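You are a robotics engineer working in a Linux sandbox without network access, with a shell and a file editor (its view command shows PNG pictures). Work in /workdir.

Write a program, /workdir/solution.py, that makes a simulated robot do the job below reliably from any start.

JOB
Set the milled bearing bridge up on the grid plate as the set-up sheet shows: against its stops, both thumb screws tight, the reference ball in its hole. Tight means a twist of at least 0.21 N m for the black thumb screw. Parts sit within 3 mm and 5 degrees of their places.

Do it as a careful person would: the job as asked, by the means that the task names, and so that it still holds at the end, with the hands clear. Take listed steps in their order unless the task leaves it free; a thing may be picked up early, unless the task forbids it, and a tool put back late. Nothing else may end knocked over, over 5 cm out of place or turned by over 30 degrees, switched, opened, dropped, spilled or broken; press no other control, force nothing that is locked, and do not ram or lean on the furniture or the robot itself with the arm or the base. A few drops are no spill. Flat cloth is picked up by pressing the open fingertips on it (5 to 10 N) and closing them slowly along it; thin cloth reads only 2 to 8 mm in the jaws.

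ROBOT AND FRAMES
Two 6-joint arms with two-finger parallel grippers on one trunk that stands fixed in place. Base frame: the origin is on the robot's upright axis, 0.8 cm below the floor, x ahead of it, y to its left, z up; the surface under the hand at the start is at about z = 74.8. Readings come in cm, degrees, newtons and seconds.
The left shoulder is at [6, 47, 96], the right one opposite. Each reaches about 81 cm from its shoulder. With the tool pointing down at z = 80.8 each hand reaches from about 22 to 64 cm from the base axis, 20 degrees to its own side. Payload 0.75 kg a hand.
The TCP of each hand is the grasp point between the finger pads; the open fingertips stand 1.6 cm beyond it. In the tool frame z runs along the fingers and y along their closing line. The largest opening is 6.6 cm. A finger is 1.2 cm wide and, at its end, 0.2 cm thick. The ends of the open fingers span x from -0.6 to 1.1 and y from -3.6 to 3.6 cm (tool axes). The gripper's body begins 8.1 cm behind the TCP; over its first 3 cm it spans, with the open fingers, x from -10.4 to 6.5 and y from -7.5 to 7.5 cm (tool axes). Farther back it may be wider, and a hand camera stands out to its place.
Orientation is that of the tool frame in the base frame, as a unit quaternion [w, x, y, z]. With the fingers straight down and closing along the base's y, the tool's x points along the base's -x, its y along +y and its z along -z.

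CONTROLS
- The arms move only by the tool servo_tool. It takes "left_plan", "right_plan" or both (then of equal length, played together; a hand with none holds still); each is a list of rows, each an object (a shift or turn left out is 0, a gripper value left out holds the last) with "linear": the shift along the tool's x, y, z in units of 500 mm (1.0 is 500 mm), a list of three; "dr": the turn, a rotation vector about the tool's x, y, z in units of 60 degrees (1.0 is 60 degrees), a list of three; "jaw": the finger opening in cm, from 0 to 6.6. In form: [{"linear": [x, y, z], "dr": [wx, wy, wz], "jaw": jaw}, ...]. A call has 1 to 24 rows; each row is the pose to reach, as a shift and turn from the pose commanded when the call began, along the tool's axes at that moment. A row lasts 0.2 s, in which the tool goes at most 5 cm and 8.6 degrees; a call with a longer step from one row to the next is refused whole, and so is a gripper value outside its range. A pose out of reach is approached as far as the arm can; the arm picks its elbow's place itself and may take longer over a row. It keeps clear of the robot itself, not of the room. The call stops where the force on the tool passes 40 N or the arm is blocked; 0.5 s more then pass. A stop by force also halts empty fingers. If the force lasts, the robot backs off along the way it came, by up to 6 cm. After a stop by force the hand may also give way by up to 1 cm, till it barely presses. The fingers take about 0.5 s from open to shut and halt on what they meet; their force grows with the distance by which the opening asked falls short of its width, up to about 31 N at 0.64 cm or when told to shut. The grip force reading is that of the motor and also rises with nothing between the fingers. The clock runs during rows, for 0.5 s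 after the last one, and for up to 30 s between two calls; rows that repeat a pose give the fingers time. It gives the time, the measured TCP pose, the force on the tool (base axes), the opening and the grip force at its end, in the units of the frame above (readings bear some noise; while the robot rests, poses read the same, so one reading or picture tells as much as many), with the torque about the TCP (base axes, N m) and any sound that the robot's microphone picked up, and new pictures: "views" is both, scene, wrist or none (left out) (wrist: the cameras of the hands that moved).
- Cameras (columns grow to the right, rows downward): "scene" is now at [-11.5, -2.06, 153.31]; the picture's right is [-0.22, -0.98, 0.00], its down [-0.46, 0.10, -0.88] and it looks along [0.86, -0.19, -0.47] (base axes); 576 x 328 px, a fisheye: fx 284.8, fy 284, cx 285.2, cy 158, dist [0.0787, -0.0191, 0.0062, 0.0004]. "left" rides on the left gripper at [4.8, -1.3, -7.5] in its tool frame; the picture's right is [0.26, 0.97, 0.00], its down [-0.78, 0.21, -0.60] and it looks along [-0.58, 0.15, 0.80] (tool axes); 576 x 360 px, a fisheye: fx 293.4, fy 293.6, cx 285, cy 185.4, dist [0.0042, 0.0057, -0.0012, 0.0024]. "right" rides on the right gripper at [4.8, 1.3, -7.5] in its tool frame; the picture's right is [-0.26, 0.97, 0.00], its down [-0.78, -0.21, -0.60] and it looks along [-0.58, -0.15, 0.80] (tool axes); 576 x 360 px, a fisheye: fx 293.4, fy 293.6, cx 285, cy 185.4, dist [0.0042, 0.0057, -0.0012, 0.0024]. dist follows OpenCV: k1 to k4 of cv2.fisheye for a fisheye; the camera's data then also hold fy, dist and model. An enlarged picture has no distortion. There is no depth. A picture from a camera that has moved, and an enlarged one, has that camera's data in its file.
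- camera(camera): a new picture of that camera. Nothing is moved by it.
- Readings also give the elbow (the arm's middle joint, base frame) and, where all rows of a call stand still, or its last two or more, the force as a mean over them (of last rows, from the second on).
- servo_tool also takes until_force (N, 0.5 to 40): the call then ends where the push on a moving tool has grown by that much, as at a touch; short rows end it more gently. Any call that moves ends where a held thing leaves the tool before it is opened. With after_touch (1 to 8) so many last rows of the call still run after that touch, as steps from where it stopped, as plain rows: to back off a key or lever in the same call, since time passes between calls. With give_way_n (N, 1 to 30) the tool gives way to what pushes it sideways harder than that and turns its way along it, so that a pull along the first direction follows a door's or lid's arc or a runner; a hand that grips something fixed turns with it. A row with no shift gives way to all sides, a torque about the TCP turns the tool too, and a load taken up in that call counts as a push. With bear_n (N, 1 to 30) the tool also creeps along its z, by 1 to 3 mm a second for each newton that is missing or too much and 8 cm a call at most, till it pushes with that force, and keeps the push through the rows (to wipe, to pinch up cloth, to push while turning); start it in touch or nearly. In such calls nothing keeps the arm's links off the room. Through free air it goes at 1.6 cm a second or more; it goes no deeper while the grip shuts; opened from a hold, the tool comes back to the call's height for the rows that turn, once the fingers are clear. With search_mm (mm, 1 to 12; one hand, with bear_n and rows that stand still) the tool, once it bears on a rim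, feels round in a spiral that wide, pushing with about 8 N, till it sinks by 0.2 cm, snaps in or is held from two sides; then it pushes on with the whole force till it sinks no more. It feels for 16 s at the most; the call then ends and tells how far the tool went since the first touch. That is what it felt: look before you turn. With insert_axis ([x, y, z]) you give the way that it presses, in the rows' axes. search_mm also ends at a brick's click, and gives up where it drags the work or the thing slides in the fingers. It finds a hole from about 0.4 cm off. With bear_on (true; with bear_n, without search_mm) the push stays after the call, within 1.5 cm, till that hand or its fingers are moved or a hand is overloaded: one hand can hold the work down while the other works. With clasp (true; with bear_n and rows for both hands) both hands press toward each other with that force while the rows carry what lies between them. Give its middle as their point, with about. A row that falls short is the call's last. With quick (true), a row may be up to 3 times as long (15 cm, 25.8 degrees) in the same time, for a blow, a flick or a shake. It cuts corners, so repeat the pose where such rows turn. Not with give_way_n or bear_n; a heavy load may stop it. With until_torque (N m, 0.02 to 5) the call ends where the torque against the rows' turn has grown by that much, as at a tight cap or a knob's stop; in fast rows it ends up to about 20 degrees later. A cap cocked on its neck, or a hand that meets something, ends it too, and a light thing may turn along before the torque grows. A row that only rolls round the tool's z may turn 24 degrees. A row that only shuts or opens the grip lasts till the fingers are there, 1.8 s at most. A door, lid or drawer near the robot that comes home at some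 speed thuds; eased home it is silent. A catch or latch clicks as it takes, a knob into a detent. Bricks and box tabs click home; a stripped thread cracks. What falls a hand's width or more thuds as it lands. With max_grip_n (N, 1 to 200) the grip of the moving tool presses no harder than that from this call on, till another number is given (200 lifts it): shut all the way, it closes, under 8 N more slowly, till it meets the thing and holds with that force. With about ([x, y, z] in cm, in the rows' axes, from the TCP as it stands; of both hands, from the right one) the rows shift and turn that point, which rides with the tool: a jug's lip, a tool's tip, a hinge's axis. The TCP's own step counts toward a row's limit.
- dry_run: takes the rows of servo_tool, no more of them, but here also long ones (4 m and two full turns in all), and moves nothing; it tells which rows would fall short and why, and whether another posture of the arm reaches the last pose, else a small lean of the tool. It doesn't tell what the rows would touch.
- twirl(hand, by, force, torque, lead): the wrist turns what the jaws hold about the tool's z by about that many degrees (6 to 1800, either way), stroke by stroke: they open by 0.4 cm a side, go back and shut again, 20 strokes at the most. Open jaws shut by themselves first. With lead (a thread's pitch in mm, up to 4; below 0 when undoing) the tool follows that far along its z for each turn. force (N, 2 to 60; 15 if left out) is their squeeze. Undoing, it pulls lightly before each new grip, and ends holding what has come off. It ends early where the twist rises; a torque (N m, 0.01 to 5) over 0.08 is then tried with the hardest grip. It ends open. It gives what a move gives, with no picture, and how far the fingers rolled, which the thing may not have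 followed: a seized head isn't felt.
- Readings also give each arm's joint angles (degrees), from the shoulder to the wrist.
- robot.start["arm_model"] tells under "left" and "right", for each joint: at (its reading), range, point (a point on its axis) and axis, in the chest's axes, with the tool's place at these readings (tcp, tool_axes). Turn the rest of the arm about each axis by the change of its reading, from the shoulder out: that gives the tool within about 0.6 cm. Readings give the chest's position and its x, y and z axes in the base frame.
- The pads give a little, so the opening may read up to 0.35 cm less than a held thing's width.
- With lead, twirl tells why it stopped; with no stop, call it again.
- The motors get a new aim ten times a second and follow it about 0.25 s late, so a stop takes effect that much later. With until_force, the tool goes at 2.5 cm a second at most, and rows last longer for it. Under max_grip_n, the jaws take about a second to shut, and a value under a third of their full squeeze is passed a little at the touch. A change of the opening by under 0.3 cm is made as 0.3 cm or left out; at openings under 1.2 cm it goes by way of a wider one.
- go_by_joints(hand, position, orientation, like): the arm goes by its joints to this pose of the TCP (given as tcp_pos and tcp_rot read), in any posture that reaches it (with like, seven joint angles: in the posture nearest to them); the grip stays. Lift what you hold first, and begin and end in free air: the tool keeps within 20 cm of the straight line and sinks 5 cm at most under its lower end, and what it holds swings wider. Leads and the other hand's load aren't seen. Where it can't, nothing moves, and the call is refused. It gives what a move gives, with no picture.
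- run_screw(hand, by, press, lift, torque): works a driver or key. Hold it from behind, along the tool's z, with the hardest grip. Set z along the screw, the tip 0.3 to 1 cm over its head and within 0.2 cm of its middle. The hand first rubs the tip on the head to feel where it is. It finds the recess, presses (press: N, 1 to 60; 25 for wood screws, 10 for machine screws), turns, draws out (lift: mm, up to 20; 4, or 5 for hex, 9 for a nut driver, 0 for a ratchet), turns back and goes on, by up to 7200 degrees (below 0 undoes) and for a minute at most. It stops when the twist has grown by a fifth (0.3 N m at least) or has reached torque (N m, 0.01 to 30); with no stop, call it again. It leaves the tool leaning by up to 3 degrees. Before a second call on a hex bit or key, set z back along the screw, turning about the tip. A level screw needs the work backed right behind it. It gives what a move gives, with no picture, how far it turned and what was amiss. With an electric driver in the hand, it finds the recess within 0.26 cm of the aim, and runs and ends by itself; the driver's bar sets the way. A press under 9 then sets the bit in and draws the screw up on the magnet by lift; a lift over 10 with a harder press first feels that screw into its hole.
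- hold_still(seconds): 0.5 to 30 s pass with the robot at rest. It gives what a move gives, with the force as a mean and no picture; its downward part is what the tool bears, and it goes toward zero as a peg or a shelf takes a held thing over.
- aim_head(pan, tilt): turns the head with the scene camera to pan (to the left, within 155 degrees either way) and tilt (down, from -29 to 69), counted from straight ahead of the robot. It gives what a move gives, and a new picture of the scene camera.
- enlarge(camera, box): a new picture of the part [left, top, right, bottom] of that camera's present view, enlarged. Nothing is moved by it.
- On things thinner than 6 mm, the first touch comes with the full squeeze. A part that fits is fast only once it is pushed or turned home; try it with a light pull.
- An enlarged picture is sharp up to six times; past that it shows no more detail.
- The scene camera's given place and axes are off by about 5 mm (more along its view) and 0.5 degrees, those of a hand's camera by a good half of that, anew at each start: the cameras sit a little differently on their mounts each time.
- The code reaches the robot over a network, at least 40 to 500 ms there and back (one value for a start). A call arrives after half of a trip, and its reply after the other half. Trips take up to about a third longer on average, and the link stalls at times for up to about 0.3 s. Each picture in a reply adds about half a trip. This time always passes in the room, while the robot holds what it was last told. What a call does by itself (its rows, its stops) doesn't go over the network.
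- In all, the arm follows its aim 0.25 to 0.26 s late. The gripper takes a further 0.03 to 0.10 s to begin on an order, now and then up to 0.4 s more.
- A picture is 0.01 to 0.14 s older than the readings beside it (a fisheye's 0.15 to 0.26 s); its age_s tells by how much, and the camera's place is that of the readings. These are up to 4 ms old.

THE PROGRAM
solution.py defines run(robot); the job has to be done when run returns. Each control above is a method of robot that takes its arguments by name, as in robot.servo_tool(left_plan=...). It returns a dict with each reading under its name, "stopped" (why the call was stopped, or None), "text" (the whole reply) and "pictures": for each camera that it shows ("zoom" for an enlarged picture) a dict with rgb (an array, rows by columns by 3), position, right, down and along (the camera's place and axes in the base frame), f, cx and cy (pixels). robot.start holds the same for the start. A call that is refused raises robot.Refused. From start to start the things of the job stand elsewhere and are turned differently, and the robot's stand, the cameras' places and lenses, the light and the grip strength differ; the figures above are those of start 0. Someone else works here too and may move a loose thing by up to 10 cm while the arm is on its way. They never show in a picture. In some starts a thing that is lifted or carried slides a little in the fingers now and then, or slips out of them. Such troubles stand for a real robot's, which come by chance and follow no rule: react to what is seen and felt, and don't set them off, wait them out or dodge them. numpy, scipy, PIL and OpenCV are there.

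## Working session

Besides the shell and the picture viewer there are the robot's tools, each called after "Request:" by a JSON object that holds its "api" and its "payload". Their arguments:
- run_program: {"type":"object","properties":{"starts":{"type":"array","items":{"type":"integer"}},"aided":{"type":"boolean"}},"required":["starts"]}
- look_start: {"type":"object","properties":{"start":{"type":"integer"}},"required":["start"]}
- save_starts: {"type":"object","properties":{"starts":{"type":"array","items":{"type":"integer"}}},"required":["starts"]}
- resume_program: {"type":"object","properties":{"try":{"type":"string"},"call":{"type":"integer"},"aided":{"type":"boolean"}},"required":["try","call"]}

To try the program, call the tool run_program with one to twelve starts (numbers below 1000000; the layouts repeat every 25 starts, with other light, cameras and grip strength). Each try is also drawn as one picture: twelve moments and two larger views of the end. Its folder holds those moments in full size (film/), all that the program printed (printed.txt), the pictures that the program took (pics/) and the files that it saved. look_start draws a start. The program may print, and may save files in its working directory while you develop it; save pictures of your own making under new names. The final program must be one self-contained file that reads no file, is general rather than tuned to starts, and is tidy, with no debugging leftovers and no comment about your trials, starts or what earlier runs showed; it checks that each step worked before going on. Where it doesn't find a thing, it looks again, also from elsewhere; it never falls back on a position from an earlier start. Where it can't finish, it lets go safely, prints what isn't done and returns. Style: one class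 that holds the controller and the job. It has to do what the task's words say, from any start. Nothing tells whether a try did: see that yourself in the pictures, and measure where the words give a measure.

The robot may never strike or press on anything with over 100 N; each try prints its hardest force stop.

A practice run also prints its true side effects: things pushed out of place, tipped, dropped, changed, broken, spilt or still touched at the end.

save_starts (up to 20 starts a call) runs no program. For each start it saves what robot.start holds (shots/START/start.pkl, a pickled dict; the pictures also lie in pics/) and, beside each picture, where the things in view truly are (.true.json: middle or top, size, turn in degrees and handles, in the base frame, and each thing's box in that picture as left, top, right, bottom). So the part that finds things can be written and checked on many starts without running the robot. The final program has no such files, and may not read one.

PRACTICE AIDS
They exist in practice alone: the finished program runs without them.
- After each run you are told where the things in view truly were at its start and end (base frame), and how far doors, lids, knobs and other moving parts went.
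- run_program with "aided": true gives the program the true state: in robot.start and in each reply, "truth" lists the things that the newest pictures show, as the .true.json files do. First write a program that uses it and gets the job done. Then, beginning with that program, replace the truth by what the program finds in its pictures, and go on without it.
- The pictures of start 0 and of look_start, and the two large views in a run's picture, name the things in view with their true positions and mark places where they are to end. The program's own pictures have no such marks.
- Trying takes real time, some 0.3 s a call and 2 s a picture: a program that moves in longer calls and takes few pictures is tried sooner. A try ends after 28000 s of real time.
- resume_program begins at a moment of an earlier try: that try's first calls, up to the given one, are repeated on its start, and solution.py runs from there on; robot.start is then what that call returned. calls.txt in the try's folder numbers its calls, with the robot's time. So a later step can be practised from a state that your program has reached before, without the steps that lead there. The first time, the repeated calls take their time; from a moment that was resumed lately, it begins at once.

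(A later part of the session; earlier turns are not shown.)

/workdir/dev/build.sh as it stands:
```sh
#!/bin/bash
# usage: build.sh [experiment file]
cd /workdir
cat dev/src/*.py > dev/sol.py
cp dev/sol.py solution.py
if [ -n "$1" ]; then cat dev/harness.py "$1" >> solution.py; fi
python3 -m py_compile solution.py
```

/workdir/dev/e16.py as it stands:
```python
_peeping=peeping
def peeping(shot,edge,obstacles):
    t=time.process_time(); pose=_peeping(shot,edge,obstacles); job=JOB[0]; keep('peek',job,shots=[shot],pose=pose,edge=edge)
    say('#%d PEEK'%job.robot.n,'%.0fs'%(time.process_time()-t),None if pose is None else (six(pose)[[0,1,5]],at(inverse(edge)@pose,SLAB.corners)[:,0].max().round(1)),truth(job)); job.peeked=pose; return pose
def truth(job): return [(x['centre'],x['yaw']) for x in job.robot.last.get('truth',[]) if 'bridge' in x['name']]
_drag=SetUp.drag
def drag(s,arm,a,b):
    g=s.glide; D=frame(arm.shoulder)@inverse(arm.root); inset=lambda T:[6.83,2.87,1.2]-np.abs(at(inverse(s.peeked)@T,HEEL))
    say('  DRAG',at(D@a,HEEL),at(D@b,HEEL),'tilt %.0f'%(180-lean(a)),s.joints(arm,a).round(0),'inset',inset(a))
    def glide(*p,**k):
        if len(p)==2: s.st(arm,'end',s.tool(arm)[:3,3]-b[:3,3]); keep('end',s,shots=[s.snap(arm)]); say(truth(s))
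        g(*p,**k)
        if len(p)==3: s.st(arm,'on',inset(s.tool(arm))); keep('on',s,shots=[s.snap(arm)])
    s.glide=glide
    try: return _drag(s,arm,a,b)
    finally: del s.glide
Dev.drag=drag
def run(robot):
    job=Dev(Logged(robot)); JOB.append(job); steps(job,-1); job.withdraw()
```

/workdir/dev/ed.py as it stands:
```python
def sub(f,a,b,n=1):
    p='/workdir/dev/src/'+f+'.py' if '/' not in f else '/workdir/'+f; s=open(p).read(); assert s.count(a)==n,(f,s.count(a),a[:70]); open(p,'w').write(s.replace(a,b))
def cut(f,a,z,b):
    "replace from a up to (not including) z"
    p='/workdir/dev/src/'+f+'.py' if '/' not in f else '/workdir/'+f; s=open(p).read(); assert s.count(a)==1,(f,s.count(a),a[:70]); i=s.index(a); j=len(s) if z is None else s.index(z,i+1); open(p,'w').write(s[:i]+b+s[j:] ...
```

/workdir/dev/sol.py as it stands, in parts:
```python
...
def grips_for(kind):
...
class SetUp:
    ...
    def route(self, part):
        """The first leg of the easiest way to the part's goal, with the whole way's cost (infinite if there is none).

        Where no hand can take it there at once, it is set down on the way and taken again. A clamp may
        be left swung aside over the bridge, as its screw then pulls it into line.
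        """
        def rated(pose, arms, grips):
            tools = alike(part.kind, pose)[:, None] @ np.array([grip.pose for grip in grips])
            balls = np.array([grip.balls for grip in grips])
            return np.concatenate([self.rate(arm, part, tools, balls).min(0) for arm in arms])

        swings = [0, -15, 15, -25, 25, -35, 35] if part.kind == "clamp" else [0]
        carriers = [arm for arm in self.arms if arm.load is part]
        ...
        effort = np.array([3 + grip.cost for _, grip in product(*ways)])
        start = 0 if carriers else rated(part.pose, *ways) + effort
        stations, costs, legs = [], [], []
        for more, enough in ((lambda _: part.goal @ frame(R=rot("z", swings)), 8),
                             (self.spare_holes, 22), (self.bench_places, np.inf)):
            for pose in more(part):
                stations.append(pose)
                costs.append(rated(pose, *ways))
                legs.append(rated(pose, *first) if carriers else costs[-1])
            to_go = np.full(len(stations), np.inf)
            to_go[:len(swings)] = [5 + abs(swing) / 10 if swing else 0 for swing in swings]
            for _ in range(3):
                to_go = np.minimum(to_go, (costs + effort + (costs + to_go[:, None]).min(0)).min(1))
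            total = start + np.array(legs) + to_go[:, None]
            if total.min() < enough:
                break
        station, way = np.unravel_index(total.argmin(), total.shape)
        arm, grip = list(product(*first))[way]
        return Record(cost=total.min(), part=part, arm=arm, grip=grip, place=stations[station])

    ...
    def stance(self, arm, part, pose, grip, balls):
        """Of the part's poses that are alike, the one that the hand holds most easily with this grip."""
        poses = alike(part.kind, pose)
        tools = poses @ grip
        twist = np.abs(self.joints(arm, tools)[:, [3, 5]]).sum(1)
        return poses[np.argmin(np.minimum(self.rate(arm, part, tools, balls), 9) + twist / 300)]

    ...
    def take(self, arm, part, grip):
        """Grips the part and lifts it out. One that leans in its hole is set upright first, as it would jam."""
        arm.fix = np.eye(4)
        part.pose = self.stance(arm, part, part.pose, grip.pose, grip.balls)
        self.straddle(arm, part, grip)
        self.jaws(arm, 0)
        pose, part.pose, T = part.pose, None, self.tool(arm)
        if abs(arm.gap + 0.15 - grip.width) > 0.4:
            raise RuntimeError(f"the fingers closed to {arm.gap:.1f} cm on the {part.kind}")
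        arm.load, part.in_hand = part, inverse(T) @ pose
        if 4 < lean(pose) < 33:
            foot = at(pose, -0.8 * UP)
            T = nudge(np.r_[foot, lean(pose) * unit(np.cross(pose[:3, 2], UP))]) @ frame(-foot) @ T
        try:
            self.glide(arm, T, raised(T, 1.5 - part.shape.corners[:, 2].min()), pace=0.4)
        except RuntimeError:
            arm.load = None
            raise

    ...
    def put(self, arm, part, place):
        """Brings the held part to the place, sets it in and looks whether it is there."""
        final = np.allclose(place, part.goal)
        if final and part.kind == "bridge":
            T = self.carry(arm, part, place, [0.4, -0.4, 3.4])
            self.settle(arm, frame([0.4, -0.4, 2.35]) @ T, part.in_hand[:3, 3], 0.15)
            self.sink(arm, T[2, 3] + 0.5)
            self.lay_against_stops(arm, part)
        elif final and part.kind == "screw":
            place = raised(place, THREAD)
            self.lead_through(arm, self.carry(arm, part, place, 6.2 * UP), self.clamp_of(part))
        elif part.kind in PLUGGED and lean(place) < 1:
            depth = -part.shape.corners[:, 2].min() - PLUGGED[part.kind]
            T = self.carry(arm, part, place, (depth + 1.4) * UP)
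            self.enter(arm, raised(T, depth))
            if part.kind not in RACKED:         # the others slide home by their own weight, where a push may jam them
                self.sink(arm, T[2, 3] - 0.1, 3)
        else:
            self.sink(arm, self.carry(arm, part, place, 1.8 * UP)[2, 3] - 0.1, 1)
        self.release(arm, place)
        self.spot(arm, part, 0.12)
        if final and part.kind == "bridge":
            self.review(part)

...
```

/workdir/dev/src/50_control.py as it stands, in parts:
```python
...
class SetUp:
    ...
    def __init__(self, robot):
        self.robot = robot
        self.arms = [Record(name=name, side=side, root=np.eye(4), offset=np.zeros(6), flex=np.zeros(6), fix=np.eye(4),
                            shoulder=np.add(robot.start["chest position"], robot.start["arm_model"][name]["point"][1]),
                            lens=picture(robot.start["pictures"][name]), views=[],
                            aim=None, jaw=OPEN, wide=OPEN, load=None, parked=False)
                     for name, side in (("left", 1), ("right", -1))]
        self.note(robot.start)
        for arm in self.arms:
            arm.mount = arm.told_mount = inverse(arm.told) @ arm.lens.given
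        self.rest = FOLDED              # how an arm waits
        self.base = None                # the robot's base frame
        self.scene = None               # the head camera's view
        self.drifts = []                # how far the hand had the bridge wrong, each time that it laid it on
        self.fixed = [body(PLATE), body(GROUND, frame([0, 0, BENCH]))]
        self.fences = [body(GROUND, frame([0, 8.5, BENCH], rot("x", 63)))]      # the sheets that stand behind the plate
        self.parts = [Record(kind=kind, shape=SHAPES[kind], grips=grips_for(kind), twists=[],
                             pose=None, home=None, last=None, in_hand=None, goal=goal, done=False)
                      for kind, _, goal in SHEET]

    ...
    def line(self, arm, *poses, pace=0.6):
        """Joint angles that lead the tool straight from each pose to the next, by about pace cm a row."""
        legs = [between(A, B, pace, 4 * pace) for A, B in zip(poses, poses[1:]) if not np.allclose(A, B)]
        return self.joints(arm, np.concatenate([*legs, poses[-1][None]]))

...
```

```bash
cd /workdir/dev && python3 - <<'EOF'
from ed import *
sub('50_control','''grips=grips_for(kind), twists=[],''','''grips=grips_for(kind), grip=None, tried=[], twists=[],''')
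sub('70_job','''                legs.append(rated(pose, *first) if carriers else costs[-1])''','''                setbacks = sum(np.allclose(pose, place) for place in part.tried)
                legs.append(rated(pose, *first) + 3 * setbacks if carriers else costs[-1])''')
sub('70_job','''        Where no hand can take it there at once, it is set down on the way and taken again. A clamp may
        be left swung aside over the bridge, as its screw then pulls it into line.''','''        Where no hand can take it there at once, or the present hold keeps failing, it is set down on the way
        and taken again. A clamp may be left swung aside over the bridge, as its screw then pulls it into line.''')
sub('70_job','''arm=arm, grip=grip, place=stations[station])''','''arm=arm, grip=part.grip if carriers else grip, place=stations[station])''')
sub('70_job','''        arm.fix = np.eye(4)
        part.pose = self.stance(arm, part, part.pose, grip.pose, grip.balls)''','''        arm.fix, part.grip, part.tried = np.eye(4), grip, []
        part.pose = self.stance(arm, part, part.pose, grip.pose, grip.balls)''')
sub('70_job','''        final = np.allclose(place, part.goal)
''','''        part.tried.append(place)
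        final = np.allclose(place, part.goal)
''')
EOF
cd .. && bash dev/build.sh dev/e16.py
```

```text
(no output)
```

Request:
{"api": "run_program", "payload": {"starts": [599,30,219,34,300,301,302,303,304,305,306,307], "aided": true}}

```text
start 599: the program ran to its end; ended at 1081 s after 476 calls; force stops 0; side effects: none; picture: runs/049_start599/film.png
truly, at the start (base frame, cm): blue support middle [56.7, -12.4, 76.3], turned -126.0 degrees; red stop pin middle [54.2, -15.7, 77.2], turned -126.0 degrees; reference ball middle [53.0, -25.3, 78.2], turned -126.0 degrees; yellow clamp middle [25.5, -60.8, 77.4], turned -126.0 degrees; yellow clamp middle [29.8, -64.0, 77.4], turned -126.0 degrees; black thumb screw middle [18.7, -69.9, 78.2], turned -126.0 degrees; black thumb screw middle [23.1, -73.1, 78.2], turned -126.0 degrees; leaflet middle [45.5, -76.6, 87.3], turned -139.0 degrees
truly, at the end (base frame, cm): blue support middle [37.8, -38.6, 76.5], turned -83.0 degrees; red stop pin middle [44.4, -39.8, 77.5], turned -106.0 degrees; red stop pin middle [41.4, -33.7, 77.5], turned -98.0 degrees; red stop pin middle [39.1, -47.0, 77.5], turned -154.0 degrees; reference ball middle [37.9, -53.6, 78.4], turned -168.0 degrees; milled bearing bridge middle [38.9, -41.3, 79.6], turned -127.0 degrees; yellow clamp middle [34.5, -48.2, 77.6], turned 53.0 degrees; yellow clamp middle [44.2, -34.9, 77.6], turned -127.0 degrees; black thumb screw middle [34.8, -47.6, 79.0], turned -95.0 degrees; black thumb screw middle [43.8, -35.5, 79.0], turned -69.0 degrees; leaflet middle [45.5, -76.6, 87.3], turned -139.0 degrees

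start 30: the program ran to its end; ended at 1560 s after 604 calls; force stops 0; side effects: none; picture: runs/049_start30/film.png
truly, at the start (base frame, cm): blue support middle [57.2, -13.2, 76.3], turned -125.0 degrees; red stop pin middle [54.8, -16.6, 77.2], turned -125.0 degrees; blue support middle [52.4, -20.0, 76.3], turned -125.0 degrees; red stop pin middle [61.2, -15.9, 77.2], turned -125.0 degrees; red stop pin middle [56.3, -22.8, 77.2], turned -125.0 degrees; reference ball middle [53.9, -26.2, 78.2], turned -125.0 degrees; yellow clamp middle [27.0, -62.1, 77.3], turned -125.0 degrees; black thumb screw middle [20.4, -71.4, 78.1], turned -125.0 degrees; black thumb screw middle [24.8, -74.5, 78.1], turned -125.0 degrees; leaflet middle [42.6, -81.5, 87.3], turned -128.0 degrees
truly, at the end (base frame, cm): blue support middle [38.8, -39.7, 76.5], turned 152.0 degrees; red stop pin middle [45.5, -40.8, 77.5], turned 176.0 degrees; red stop pin middle [42.3, -34.8, 77.4], turned 180.0 degrees; red stop pin middle [40.3, -48.1, 77.4], turned -159.0 degrees; reference ball middle [39.2, -54.7, 78.4], turned -167.0 degrees; milled bearing bridge middle [40.0, -42.5, 79.6], turned -126.0 degrees; yellow clamp middle [35.7, -49.4, 77.5], turned 54.0 degrees; yellow clamp middle [45.2, -36.0, 77.5], turned -126.0 degrees; black thumb screw middle [36.1, -48.8, 78.9], turned -115.0 degrees; black thumb screw middle [44.8, -36.6, 78.9], turned -99.0 degrees; leaflet middle [42.6, -81.5, 87.3], turned -128.0 degrees

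start 219: the program ran to its end; ended at 1513 s after 623 calls; force stops 0; side effects: none; picture: runs/049_start219/film.png
truly, at the start (base frame, cm): blue support middle [50.7, 27.5, 75.3], turned -85.0 degrees; red stop pin middle [51.0, 23.3, 76.3], turned -85.0 degrees; blue support middle [51.4, 19.2, 75.3], turned -85.0 degrees; red stop pin middle [55.4, 27.9, 76.3], turned -85.0 degrees; blue support middle [55.8, 23.7, 75.3], turned -85.0 degrees; red stop pin middle [56.1, 19.5, 76.3], turned -85.0 degrees; reference ball middle [56.5, 15.4, 77.3], turned -85.0 degrees; milled bearing bridge middle [49.4, -38.1, 74.7], turned -60.0 degrees; yellow clamp middle [59.1, -29.4, 76.4], turned -85.0 degrees; yellow clamp middle [64.5, -29.0, 76.4], turned -85.0 degrees; black thumb screw middle [60.0, -40.7, 77.2], turned -85.0 degrees; black thumb screw middle [65.4, -40.3, 77.2], turned -85.0 degrees; set-up sheet middle [78.7, 22.1, 86.3], turned -67.0 degrees
truly, at the end (base frame, cm): blue support middle [53.7, -4.6, 75.5], turned -146.0 degrees; red stop pin middle [53.2, 1.5, 76.5], turned -141.0 degrees; reference ball middle [63.7, -15.8, 77.5], turned -129.0 degrees; milled bearing bridge middle [56.5, -5.8, 78.7], turned -85.0 degrees; yellow clamp middle [56.2, 2.3, 76.6], turned -84.0 degrees; yellow clamp middle [57.5, -14.1, 76.6], turned 96.0 degrees; black thumb screw middle [57.5, -13.4, 78.0], turned -102.0 degrees; black thumb screw middle [56.2, 1.6, 78.0], turned -111.0 degrees

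start 34: the program ran to its end; ended at 1450 s after 695 calls; force stops 0; side effects: none; picture: runs/049_start34/film.png
truly, at the start (base frame, cm): blue support middle [61.4, 24.3, 76.5], turned -89.0 degrees; red stop pin middle [61.4, 20.1, 77.4], turned -89.0 degrees; blue support middle [61.5, 15.9, 76.5], turned -89.0 degrees; red stop pin middle [66.2, 24.4, 77.4], turned -89.0 degrees; blue support middle [66.2, 20.2, 76.5], turned -89.0 degrees; red stop pin middle [66.3, 16.0, 77.4], turned -89.0 degrees; reference ball middle [66.4, 11.8, 78.4], turned -89.0 degrees; milled bearing bridge middle [52.4, -39.4, 75.8], turned -92.0 degrees; yellow clamp middle [66.0, -33.1, 77.5], turned -89.0 degrees; yellow clamp middle [71.4, -33.0, 77.5], turned -89.0 degrees; black thumb screw middle [71.6, -44.4, 78.3], turned -89.0 degrees
truly, at the end (base frame, cm): blue support middle [62.3, -8.0, 76.7], turned -149.0 degrees; red stop pin middle [68.5, -13.9, 77.7], turned -130.0 degrees; blue support middle [65.3, -5.0, 76.6], turned -122.0 degrees; red stop pin middle [68.3, -4.9, 77.6], turned -122.0 degrees; blue support middle [65.4, -13.9, 76.6], turned -112.0 degrees; red stop pin middle [62.2, -2.0, 77.6], turned -132.0 degrees; reference ball middle [66.4, 11.8, 78.4], turned -89.0 degrees; milled bearing bridge middle [64.9, -9.3, 79.8], turned -88.0 degrees; yellow clamp middle [44.4, -28.2, 77.4], turned 151.0 degrees; yellow clamp middle [71.4, -33.0, 77.5], turned -89.0 degrees; black thumb screw middle [66.2, -44.4, 78.3], turned -89.0 degrees; black thumb screw middle [71.6, -44.4, 78.3], turned -89.0 degrees
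Traceback (most recent call last):
  File "solution.py", line 1733, in steps
    job.step(SHEET[k][0],SHEET[k][2]); checkpoint(job,k)
    ~~~~~~~~^^^^^^^^^^^^^^^^^^^^^^^^^
  File "solution.py", line 1592, in step
    raise RuntimeError(problem)
RuntimeError: the clamp did not enter its hole

start 300: the program ran to its end; ended at 1513 s after 575 calls; force stops 0; side effects: none; picture: runs/049_start300/film.png
truly, at the start (base frame, cm): blue support middle [44.9, 36.4, 75.9], turned -76.0 degrees; red stop pin middle [46.0, 32.4, 76.8], turned -76.0 degrees; blue support middle [47.0, 28.3, 75.9], turned -76.0 degrees; red stop pin middle [49.6, 37.6, 76.8], turned -76.0 degrees; blue support middle [50.6, 33.6, 75.9], turned -76.0 degrees; red stop pin middle [51.7, 29.5, 76.8], turned -76.0 degrees; reference ball middle [52.7, 25.4, 77.8], turned -76.0 degrees; milled bearing bridge middle [49.8, -27.6, 75.2], turned -102.0 degrees; yellow clamp middle [62.9, -18.3, 77.0], turned -76.0 degrees; yellow clamp middle [68.1, -16.9, 77.0], turned -76.0 degrees; black thumb screw middle [65.7, -29.2, 77.8], turned -76.0 degrees; black thumb screw middle [70.9, -27.9, 77.8], turned -76.0 degrees; set-up sheet middle [72.6, 37.0, 86.9], turned -63.0 degrees
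truly, at the end (base frame, cm): red stop pin middle [51.9, 11.1, 77.1], turned -120.0 degrees; reference ball middle [65.1, -4.1, 78.0], turned -121.0 degrees; milled bearing bridge middle [56.2, 4.5, 79.2], turned -75.0 degrees; yellow clamp middle [54.7, 12.5, 77.2], turned -74.0 degrees; yellow clamp middle [58.7, -3.4, 77.2], turned 106.0 degrees; black thumb screw middle [54.8, 11.8, 78.6], turned -64.0 degrees; black thumb screw middle [58.5, -2.7, 78.6], turned -68.0 degrees

start 301: the program ran to its end; ended at 1309 s after 591 calls; force stops 0; side effects: none; picture: runs/049_start301/film.png
truly, at the start (base frame, cm): blue support middle [49.4, 29.9, 76.6], turned -83.0 degrees; red stop pin middle [49.9, 25.8, 77.5], turned -83.0 degrees; blue support middle [50.5, 21.6, 76.6], turned -83.0 degrees; red stop pin middle [54.2, 30.5, 77.5], turned -83.0 degrees; blue support middle [54.7, 26.4, 76.6], turned -83.0 degrees; red stop pin middle [55.2, 22.2, 77.5], turned -83.0 degrees; reference ball middle [55.7, 18.0, 78.5], turned -83.0 degrees; milled bearing bridge middle [47.7, -35.0, 75.9], turned -89.0 degrees; yellow clamp middle [60.3, -26.6, 77.7], turned -83.0 degrees; yellow clamp middle [65.6, -25.9, 77.7], turned -83.0 degrees; black thumb screw middle [61.7, -37.8, 78.5], turned -83.0 degrees; black thumb screw middle [67.0, -37.2, 78.5], turned -83.0 degrees
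truly, at the end (base frame, cm): blue support middle [53.8, -2.0, 76.8], turned -59.0 degrees; red stop pin middle [53.1, 3.9, 77.8], turned -136.0 degrees; red stop pin middle [59.5, 1.7, 77.8], turned -65.0 degrees; reference ball middle [64.3, -12.8, 78.7], turned -113.0 degrees; milled bearing bridge middle [56.6, -3.2, 79.9], turned -83.0 degrees; yellow clamp middle [56.0, 5.0, 77.8], turned -82.0 degrees; yellow clamp middle [58.0, -11.3, 77.8], turned 98.0 degrees; black thumb screw middle [57.9, -10.6, 79.2], turned -57.0 degrees; black thumb screw middle [56.1, 4.3, 79.2], turned -77.0 degrees

start 302: the program ran to its end; ended at 1328 s after 581 calls; force stops 0; side effects: none; picture: runs/049_start302/film.png
truly, at the start (base frame, cm): blue support middle [49.4, 29.2, 75.7], turned -82.0 degrees; red stop pin middle [50.0, 25.1, 76.7], turned -82.0 degrees; blue support middle [50.5, 20.9, 75.7], turned -82.0 degrees; red stop pin middle [54.2, 29.8, 76.7], turned -82.0 degrees; blue support middle [54.7, 25.7, 75.7], turned -82.0 degrees; red stop pin middle [55.3, 21.5, 76.7], turned -82.0 degrees; reference ball middle [55.9, 17.4, 77.7], turned -82.0 degrees; milled bearing bridge middle [45.3, -33.7, 75.1], turned -49.0 degrees; yellow clamp middle [60.7, -27.2, 76.8], turned -82.0 degrees; yellow clamp middle [66.0, -26.5, 76.8], turned -82.0 degrees; black thumb screw middle [62.2, -38.5, 77.6], turned -82.0 degrees; black thumb screw middle [67.5, -37.8, 77.6], turned -82.0 degrees
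truly, at the end (base frame, cm): blue support middle [54.1, -2.7, 75.9], turned -150.0 degrees; red stop pin middle [53.3, 3.3, 76.9], turned -135.0 degrees; reference ball middle [64.6, -13.5, 77.9], turned -144.0 degrees; milled bearing bridge middle [56.8, -3.8, 79.1], turned -82.0 degrees; yellow clamp middle [56.2, 4.3, 77.0], turned -82.0 degrees; yellow clamp middle [58.4, -12.0, 77.0], turned 96.0 degrees; black thumb screw middle [58.3, -11.3, 78.4], turned -76.0 degrees; black thumb screw middle [56.3, 3.6, 78.4], turned -115.0 degrees

start 303: the program ran to its end; ended at 1442 s after 583 calls; force stops 0; side effects: none; picture: runs/049_start303/film.png
truly, at the start (base frame, cm): blue support middle [46.1, 35.6, 76.1], turned -77.0 degrees; red stop pin middle [47.1, 31.5, 77.1], turned -77.0 degrees; blue support middle [48.1, 27.4, 76.1], turned -77.0 degrees; red stop pin middle [50.8, 36.7, 77.1], turned -77.0 degrees; blue support middle [51.8, 32.6, 76.1], turned -77.0 degrees; red stop pin middle [52.7, 28.5, 77.1], turned -77.0 degrees; reference ball middle [53.7, 24.5, 78.1], turned -77.0 degrees; milled bearing bridge middle [41.0, -17.5, 75.4], turned -94.0 degrees; yellow clamp middle [63.0, -19.4, 77.2], turned -77.0 degrees; yellow clamp middle [68.2, -18.2, 77.2], turned -77.0 degrees; black thumb screw middle [65.6, -30.5, 78.0], turned -77.0 degrees; black thumb screw middle [70.8, -29.2, 78.0], turned -77.0 degrees; set-up sheet middle [74.4, 32.4, 87.1], turned -62.0 degrees
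truly, at the end (base frame, cm): blue support middle [53.9, 4.3, 76.3], turned -52.0 degrees; red stop pin middle [52.6, 10.1, 77.3], turned -130.0 degrees; reference ball middle [65.5, -5.3, 78.3], turned -96.0 degrees; milled bearing bridge middle [56.8, 3.5, 79.4], turned -75.0 degrees; yellow clamp middle [55.3, 11.5, 77.4], turned -77.0 degrees; yellow clamp middle [59.0, -4.5, 77.4], turned 105.0 degrees; black thumb screw middle [55.5, 10.8, 78.8], turned -67.0 degrees; black thumb screw middle [59.0, -3.8, 78.8], turned -59.0 degrees

start 304: the program ran to its end; ended at 1514 s after 615 calls; force stops 0; side effects: none; picture: runs/049_start304/film.png
truly, at the start (base frame, cm): blue support middle [51.4, 31.0, 75.6], turned -83.0 degrees; red stop pin middle [52.0, 26.9, 76.6], turned -83.0 degrees; blue support middle [52.5, 22.7, 75.6], turned -83.0 degrees; red stop pin middle [56.2, 31.6, 76.6], turned -83.0 degrees; blue support middle [56.7, 27.5, 75.6], turned -83.0 degrees; red stop pin middle [57.3, 23.3, 76.6], turned -83.0 degrees; reference ball middle [57.8, 19.2, 77.6], turned -83.0 degrees; milled bearing bridge middle [41.0, -24.8, 75.0], turned -68.0 degrees; yellow clamp middle [62.6, -25.5, 76.7], turned -83.0 degrees; yellow clamp middle [67.9, -24.8, 76.7], turned -83.0 degrees; black thumb screw middle [64.0, -36.7, 77.5], turned -83.0 degrees
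truly, at the end (base frame, cm): blue support middle [56.0, -0.9, 75.8], turned -47.0 degrees; red stop pin middle [55.2, 5.1, 76.8], turned -60.0 degrees; reference ball middle [66.5, -11.7, 77.8], turned -83.0 degrees; milled bearing bridge middle [58.9, -1.9, 79.0], turned -83.0 degrees; yellow clamp middle [60.2, -10.2, 76.9], turned 100.0 degrees; yellow clamp middle [58.1, 6.1, 76.9], turned -84.0 degrees; black thumb screw middle [58.2, 5.4, 78.3], turned -36.0 degrees; black thumb screw middle [60.2, -9.5, 78.3], turned -104.0 degrees

start 305: the program ran to its end; ended at 1479 s after 613 calls; force stops 0; side effects: none; picture: runs/049_start305/film.png
truly, at the start (base frame, cm): blue support middle [49.8, 31.2, 76.0], turned -80.0 degrees; red stop pin middle [50.5, 27.0, 77.0], turned -80.0 degrees; blue support middle [51.2, 22.9, 76.0], turned -80.0 degrees; red stop pin middle [54.5, 32.0, 77.0], turned -80.0 degrees; blue support middle [55.2, 27.8, 76.0], turned -80.0 degrees; red stop pin middle [55.9, 23.7, 77.0], turned -80.0 degrees; reference ball middle [56.6, 19.6, 78.0], turned -80.0 degrees; milled bearing bridge middle [46.7, -29.6, 75.3], turned -87.0 degrees; yellow clamp middle [63.0, -24.9, 77.1], turned -80.0 degrees; yellow clamp middle [68.4, -24.0, 77.1], turned -80.0 degrees; black thumb screw middle [64.9, -36.0, 77.9], turned -80.0 degrees; black thumb screw middle [70.2, -35.1, 77.9], turned -80.0 degrees
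truly, at the end (base frame, cm): red stop pin middle [54.6, 5.3, 77.2], turned -133.0 degrees; red stop pin middle [61.0, 3.4, 77.2], turned -54.0 degrees; reference ball middle [66.4, -10.9, 78.2], turned -101.0 degrees; milled bearing bridge middle [58.3, -1.6, 79.3], turned -80.0 degrees; yellow clamp middle [57.3, 6.5, 77.3], turned -82.0 degrees; yellow clamp middle [60.1, -9.7, 77.3], turned 101.0 degrees; black thumb screw middle [60.0, -9.0, 78.7], turned -70.0 degrees; black thumb screw middle [57.5, 5.8, 78.7], turned -101.0 degrees

start 306: the program crashed; ended at 418 s after 195 calls; force stops 3, the hardest at 40 N; side effects: grid bridge is still touched; picture: runs/049_start306/film.png
truly, at the start (base frame, cm): blue support middle [46.9, 33.4, 77.1], turned -78.0 degrees; red stop pin middle [47.7, 29.2, 78.1], turned -78.0 degrees; blue support middle [48.6, 25.1, 77.1], turned -78.0 degrees; red stop pin middle [51.6, 34.3, 78.1], turned -78.0 degrees; blue support middle [52.4, 30.2, 77.1], turned -78.0 degrees; red stop pin middle [53.3, 26.1, 78.1], turned -78.0 degrees; reference ball middle [54.1, 22.0, 79.1], turned -78.0 degrees; milled bearing bridge middle [39.1, -19.6, 76.5], turned -96.0 degrees; yellow clamp middle [62.1, -22.2, 78.2], turned -78.0 degrees; yellow clamp middle [67.4, -21.1, 78.2], turned -78.0 degrees; black thumb screw middle [64.4, -33.3, 79.0], turned -78.0 degrees; black thumb screw middle [69.7, -32.2, 79.0], turned -78.0 degrees; set-up sheet middle [82.0, 30.9, 88.2], turned -73.0 degrees
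truly, at the end (base frame, cm): blue support middle [53.8, 1.8, 77.3], turned -49.0 degrees; red stop pin middle [52.6, 7.7, 78.3], turned -67.0 degrees; blue support middle [58.0, -3.4, 77.3], turned -177.0 degrees; red stop pin middle [60.9, -2.8, 78.3], turned 165.0 degrees; reference ball middle [54.1, 22.0, 79.1], turned -78.0 degrees; milled bearing bridge middle [56.3, 0.9, 80.9], turned -77.0 degrees; yellow clamp middle [62.1, -22.2, 78.2], turned -78.0 degrees; yellow clamp middle [67.4, -21.1, 78.2], turned -78.0 degrees; leaflet middle [87.4, -18.6, 88.2], turned -91.0 degrees; set-up sheet middle [82.0, 30.9, 88.2], turned -73.0 degrees
solution.py", line 843, in drive
    self.play(arm, [(aim, arm.jaw if jaw is None else jaw) for aim in self.aims(arm, path)])
    ~~~~~~~~~^^^^^^^^^^^^^^^^^^^^^^^^^^^^^^^^^^^^^^^^^^^^^^^^^^^^^^^^^^^^^^^^^^^^^^^^^^^^^^^
  File "solution.py", line 1723, in play
    T=s.tool(arm); r=super().play(arm,rows,**k)
                     ~~~~~~~~~~~~^^^^^^^^^^^^^^
  File "solution.py", line 831, in play
    raise RuntimeError(f"the {arm.name} arm was stopped: {reply['stopped']}")
RuntimeError: the right arm was stopped: stopped in row 6 (right hand): the force on the tool passed its limit at 40 N (the readings are from after the stop); the commanded pose is now the measured one

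Traceback (most recent call last):
  File "solution.py", line 1754, in run
    job=Dev(Logged(robot)); JOB.append(job); steps(job,-1); job.withdraw()
                                                            ~~~~~~~~~~~~^^
  File "solution.py", line 1615, in withdraw
    self.lay_down(arm)
    ~~~~~~~~~~~~~^^^^^
  File "solution.py", line 1695, in lay_down
    def lay_down(s,arm): say('#%d LAY DOWN'%s.robot.n); super().lay_down(arm)
                                                        ~~~~~~~~~~~~~~~~^^^^^
  File "solution.py", line 1418, in lay_down
    self.travel(arm, raised(T, 2))
    ~~~~~~~~~~~^^^^^^^^^^^^^^^^^^^
  File "solution.py", line 874, in travel
    self.drive(arm, np.vstack([self.line(arm, here, A, pace=1.2), sweep(start, end), self.line(arm, B, T, pace=1.2)]), jaw)
    ~~~~~~~~~~^^^^^^^^^^^^^^^^^^^^^^^^^^^^^^^^^^^^^^^^^^^^^^^^^^^^^^^^^^^^^^^^^^^^^^^^^^^^^^^^^^^^^^^^^^^^^^^^^^^^^^^^^^^^^
  File "solution.py", line 843, in drive
    self.play(arm, [(aim, arm.jaw if jaw is None else jaw) for aim in self.aims(arm, path)])
    ~~~~~~~~~^^^^^^^^^^^^^^^^^^^^^^^^^^^^^^^^^^^^^^^^^^^^^^^^^^^^^^^^^^^^^^^^^^^^^^^^^^^^^^^
  File "solution.py", line 1723, in play
    T=s.tool(arm); r=super().play(arm,rows,**k)
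                     ~~~~~~~~~~~~^^^^^^^^^^^^^^
  File "solution.py", line 831, in play
    raise RuntimeError(f"the {arm.name} arm was stopped: {reply['stopped']}")
RuntimeError: the right arm was stopped: stopped in row 3 (right hand): the force on the tool passed its limit at 40 N (the readings are from after the stop); the commanded pose is now the measured one

start 307: the program ran to its end; ended at 1410 s after 633 calls; force stops 0; side effects: none; picture: runs/049_start307/film.png
truly, at the start (base frame, cm): blue support middle [51.4, 28.3, 77.0], turned -87.0 degrees; red stop pin middle [51.6, 24.1, 77.9], turned -87.0 degrees; blue support middle [51.8, 19.9, 77.0], turned -87.0 degrees; red stop pin middle [56.1, 28.6, 77.9], turned -87.0 degrees; blue support middle [56.4, 24.4, 77.0], turned -87.0 degrees; red stop pin middle [56.6, 20.2, 77.9], turned -87.0 degrees; reference ball middle [56.9, 16.0, 78.9], turned -87.0 degrees; milled bearing bridge middle [45.7, -32.8, 76.3], turned -71.0 degrees; yellow clamp middle [58.3, -28.9, 78.1], turned -87.0 degrees; yellow clamp middle [63.7, -28.6, 78.1], turned -87.0 degrees; black thumb screw middle [59.0, -40.2, 78.9], turned -87.0 degrees
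truly, at the end (base frame, cm): blue support middle [53.6, -3.9, 77.2], turned -60.0 degrees; red stop pin middle [53.3, 2.1, 78.2], turned -139.0 degrees; red stop pin middle [59.6, -0.6, 78.2], turned -65.0 degrees; reference ball middle [63.3, -15.4, 79.1], turned -113.0 degrees; milled bearing bridge middle [56.3, -5.3, 80.3], turned -87.0 degrees; yellow clamp middle [56.2, 3.0, 78.3], turned -87.0 degrees; yellow clamp middle [57.1, -13.5, 78.3], turned 95.0 degrees; black thumb screw middle [57.1, -12.8, 79.7], turned -76.0 degrees; black thumb screw middle [56.3, 2.2, 79.7], turned -121.0 degrees
```

```bash
cd /workdir; grep -A75 'TAKE bridge' runs/049_start306/trace.txt | cut -c1-175 | head -90; for s in 599 30 219 300 301 302 303 304 305 307; do echo == $s; grep 'TROUBLE\|LAY' runs/049_start$s/trace.txt | cut -c1-130; done
```

```text
#170 TAKE bridge right tilt 38 width 4.4 cost 1.1 [ 16.4 -21.7  -2.1   0.    0.  -17.8]
   fit[18] spot bridge pose [ 16.76 -21.8   -2.08] d [ 0.32 -0.09 -0.01] [ 0.1 -0.4 -0.6] merit 0.64
   fit[19] spot bridge pose [ 16.67 -21.7   -2.18] d [ 0.24  0.01 -0.11] [0.2 0.  0. ] merit 0.66
   fit[20] spot bridge pose [ 16.77 -21.81  -2.07] d [ 0.09 -0.11  0.11] [-0.1 -0.5 -0.7] merit 0.65
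  #178 settle [-0.01 -0.15 -0.12] turn [-0.3 -0.1  0.1] q [  28.   20.  131.   99.   21. -132.] gap 5.81 F [ 0.  1. -1.]
  #179 sink [ 0.06 -0.07 -0.03] gap 5.81 F [ 0. -3. -1.]
  #180 jaws 0 [0.01 0.05 0.04] gap 4.35 F [1. 1. 0.]
#181 PUT bridge [-0.  -0.5  2.   0.   0.   0. ]
   grid (4, 0.07) shift [0. 0. 0.]
   fit[21] hand bridge pose [ 0.46 -0.8   5.86] d [ 0.07 -0.05  0.04] [ 0.6 -0.5  0.1] merit 0.70
  #186 settle [ 0.13 -0.09 -0.57] [-0.05 -0.03 -0.06] turn [-0.2 -0.3 -0.1] q [ 34.  61.  38.  33.  56. -62.] gap 4.35 F [-5. 12. -3.]
  #187 sink [-0.03  0.1   0.28] gap 4.35 F [ 0.  1. -2.]
  #188 settle [-0.05  0.04  0.11] turn [ 0.3  0.  -0.1] q [ 35.  66.  33.  32.  57. -60.] gap 4.35 F [ 0.  3. -5.]
  #189 sink [-0.04 -0.02 -0.06] gap 4.35 F [-7. 16. -4.]
  #191 settle [-0.04  0.13  0.34] [-0.01 -0.12 -0.39] turn [ 0.2 -0.1 -0.2] q [ 35.  66.  32.  32.  58. -60.] gap 4.35 F [ 1.  0. -3.]
  #192 sink [0.01 0.03 0.16] gap 4.35 F [  6. -17.  -3.]
   !!#193 servo_tool stopped in row 6 (right hand): the force on the tool passed its limit  []
  #193 settle turn [ 1.   0.3 -0.1] q [ 35.  66.  33.  32.  58. -60.] gap 4.35 F [ 11. -25.   1.]
#193 TROUBLE RuntimeError: the right arm was stopped: stopped in row 6 (right hand): the force on the tool passed its limit at 40 N (the readings are from after the stop); the
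   !!#194 servo_tool stopped in row 6 (right hand): the force on the tool passed its limit  []
{'go_by_joints': [12, 11.1], 'aim_head': [1, 1.7], 'enlarge': [25, 22.7], 'servo_tool': [135, 230.7], 'camera': [21, 21.6]} cpu 35
== 599
== 30
== 219
#272 TROUBLE RuntimeError: the left arm was stopped: stopped in row 14 (left hand): the held thing left the tool; the commanded po
== 300
== 301
== 302
== 303
== 304
== 305
#215 TROUBLE RuntimeError: the bridge is not where it was expected
== 307
#282 TROUBLE RuntimeError: the left arm was stopped: stopped in row 14 (left hand): the held thing left the tool; the commanded po
```

```bash
cd /workdir && grep -A400 'CHECKPOINT 6' runs/049_start34/trace.txt | grep 'TAKE\|PUT\|TROUBLE\|LAY' | cut -c1-120
```

```text
#363 TAKE clamp right tilt 18 width 6.3 cost 1.7 [21.5  0.4 -0.3  0.   0.  -0.1]
#372 PUT clamp [ 10.5  -6.    0.    0.    0.  -15. ]
#384 TAKE clamp right tilt 58 width 2.0 cost 4.6 [ 10.6  -6.    0.    1.1   2.8 -15. ]
#391 PUT clamp [-10.5   0.    0.    0.    0.  -35. ]
#412 TROUBLE RuntimeError: the clamp did not enter its hole
#414 PUT clamp [-10.5   0.    0.    0.    0.  -35. ]
#421 TROUBLE RuntimeError: the right hand did not get down
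#423 PUT clamp [ -1.5  -6.    0.   -0.   -0.  -90. ]
#435 TAKE clamp right tilt 58 width 2.0 cost 6.0 [ -1.5  -6.2   0.2   4.1   3.8 -90.1]
#441 PUT clamp [-10.5   0.    0.    0.    0.  -35. ]
#462 TROUBLE RuntimeError: the clamp did not enter its hole
#464 PUT clamp [-10.5   0.    0.    0.    0.  -35. ]
#487 TROUBLE RuntimeError: the clamp did not enter its hole
#489 PUT clamp [ -1.5  -6.    0.   -0.   -0.  -90. ]
#500 TAKE clamp right tilt 58 width 2.0 cost 7.4 [ -1.5  -6.3   0.2   3.8   3.5 -90.1]
#506 PUT clamp [-10.5   0.    0.    0.    0.  -35. ]
#528 TROUBLE RuntimeError: the clamp did not enter its hole
#530 PUT clamp [-10.5   0.    0.    0.    0.  -35. ]
#550 TROUBLE RuntimeError: the right hand did not get down
#552 PUT clamp [-10.5   0.    0.    0.    0.  -35. ]
#574 TROUBLE RuntimeError: the clamp did not enter its hole
#576 PUT clamp [-10.5   0.    0.    0.    0.  -35. ]
#583 TROUBLE RuntimeError: the right hand did not get down
#585 PUT clamp [-10.5   0.    0.    0.    0.  -35. ]
#608 TROUBLE RuntimeError: the clamp did not enter its hole
#610 PUT clamp [ 21.6 -16.   -1.2  -0.  -90.   -0. ]
#618 TAKE clamp right tilt 58 width 2.0 cost 10.9 [ 21.4 -15.9  -1.1   1.2 -89.9   0.1]
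#624 PUT clamp [-10.5   0.    0.    0.    0.  -35. ]
#638 TROUBLE RuntimeError: the right hand did not get down
#640 PUT clamp [-10.5   0.    0.    0.    0.  -35. ]
#664 TROUBLE RuntimeError: the clamp did not enter its hole
#666 PUT clamp [-10.5   0.    0.    0.    0.  -35. ]
#686 TROUBLE RuntimeError: the clamp did not enter its hole
```

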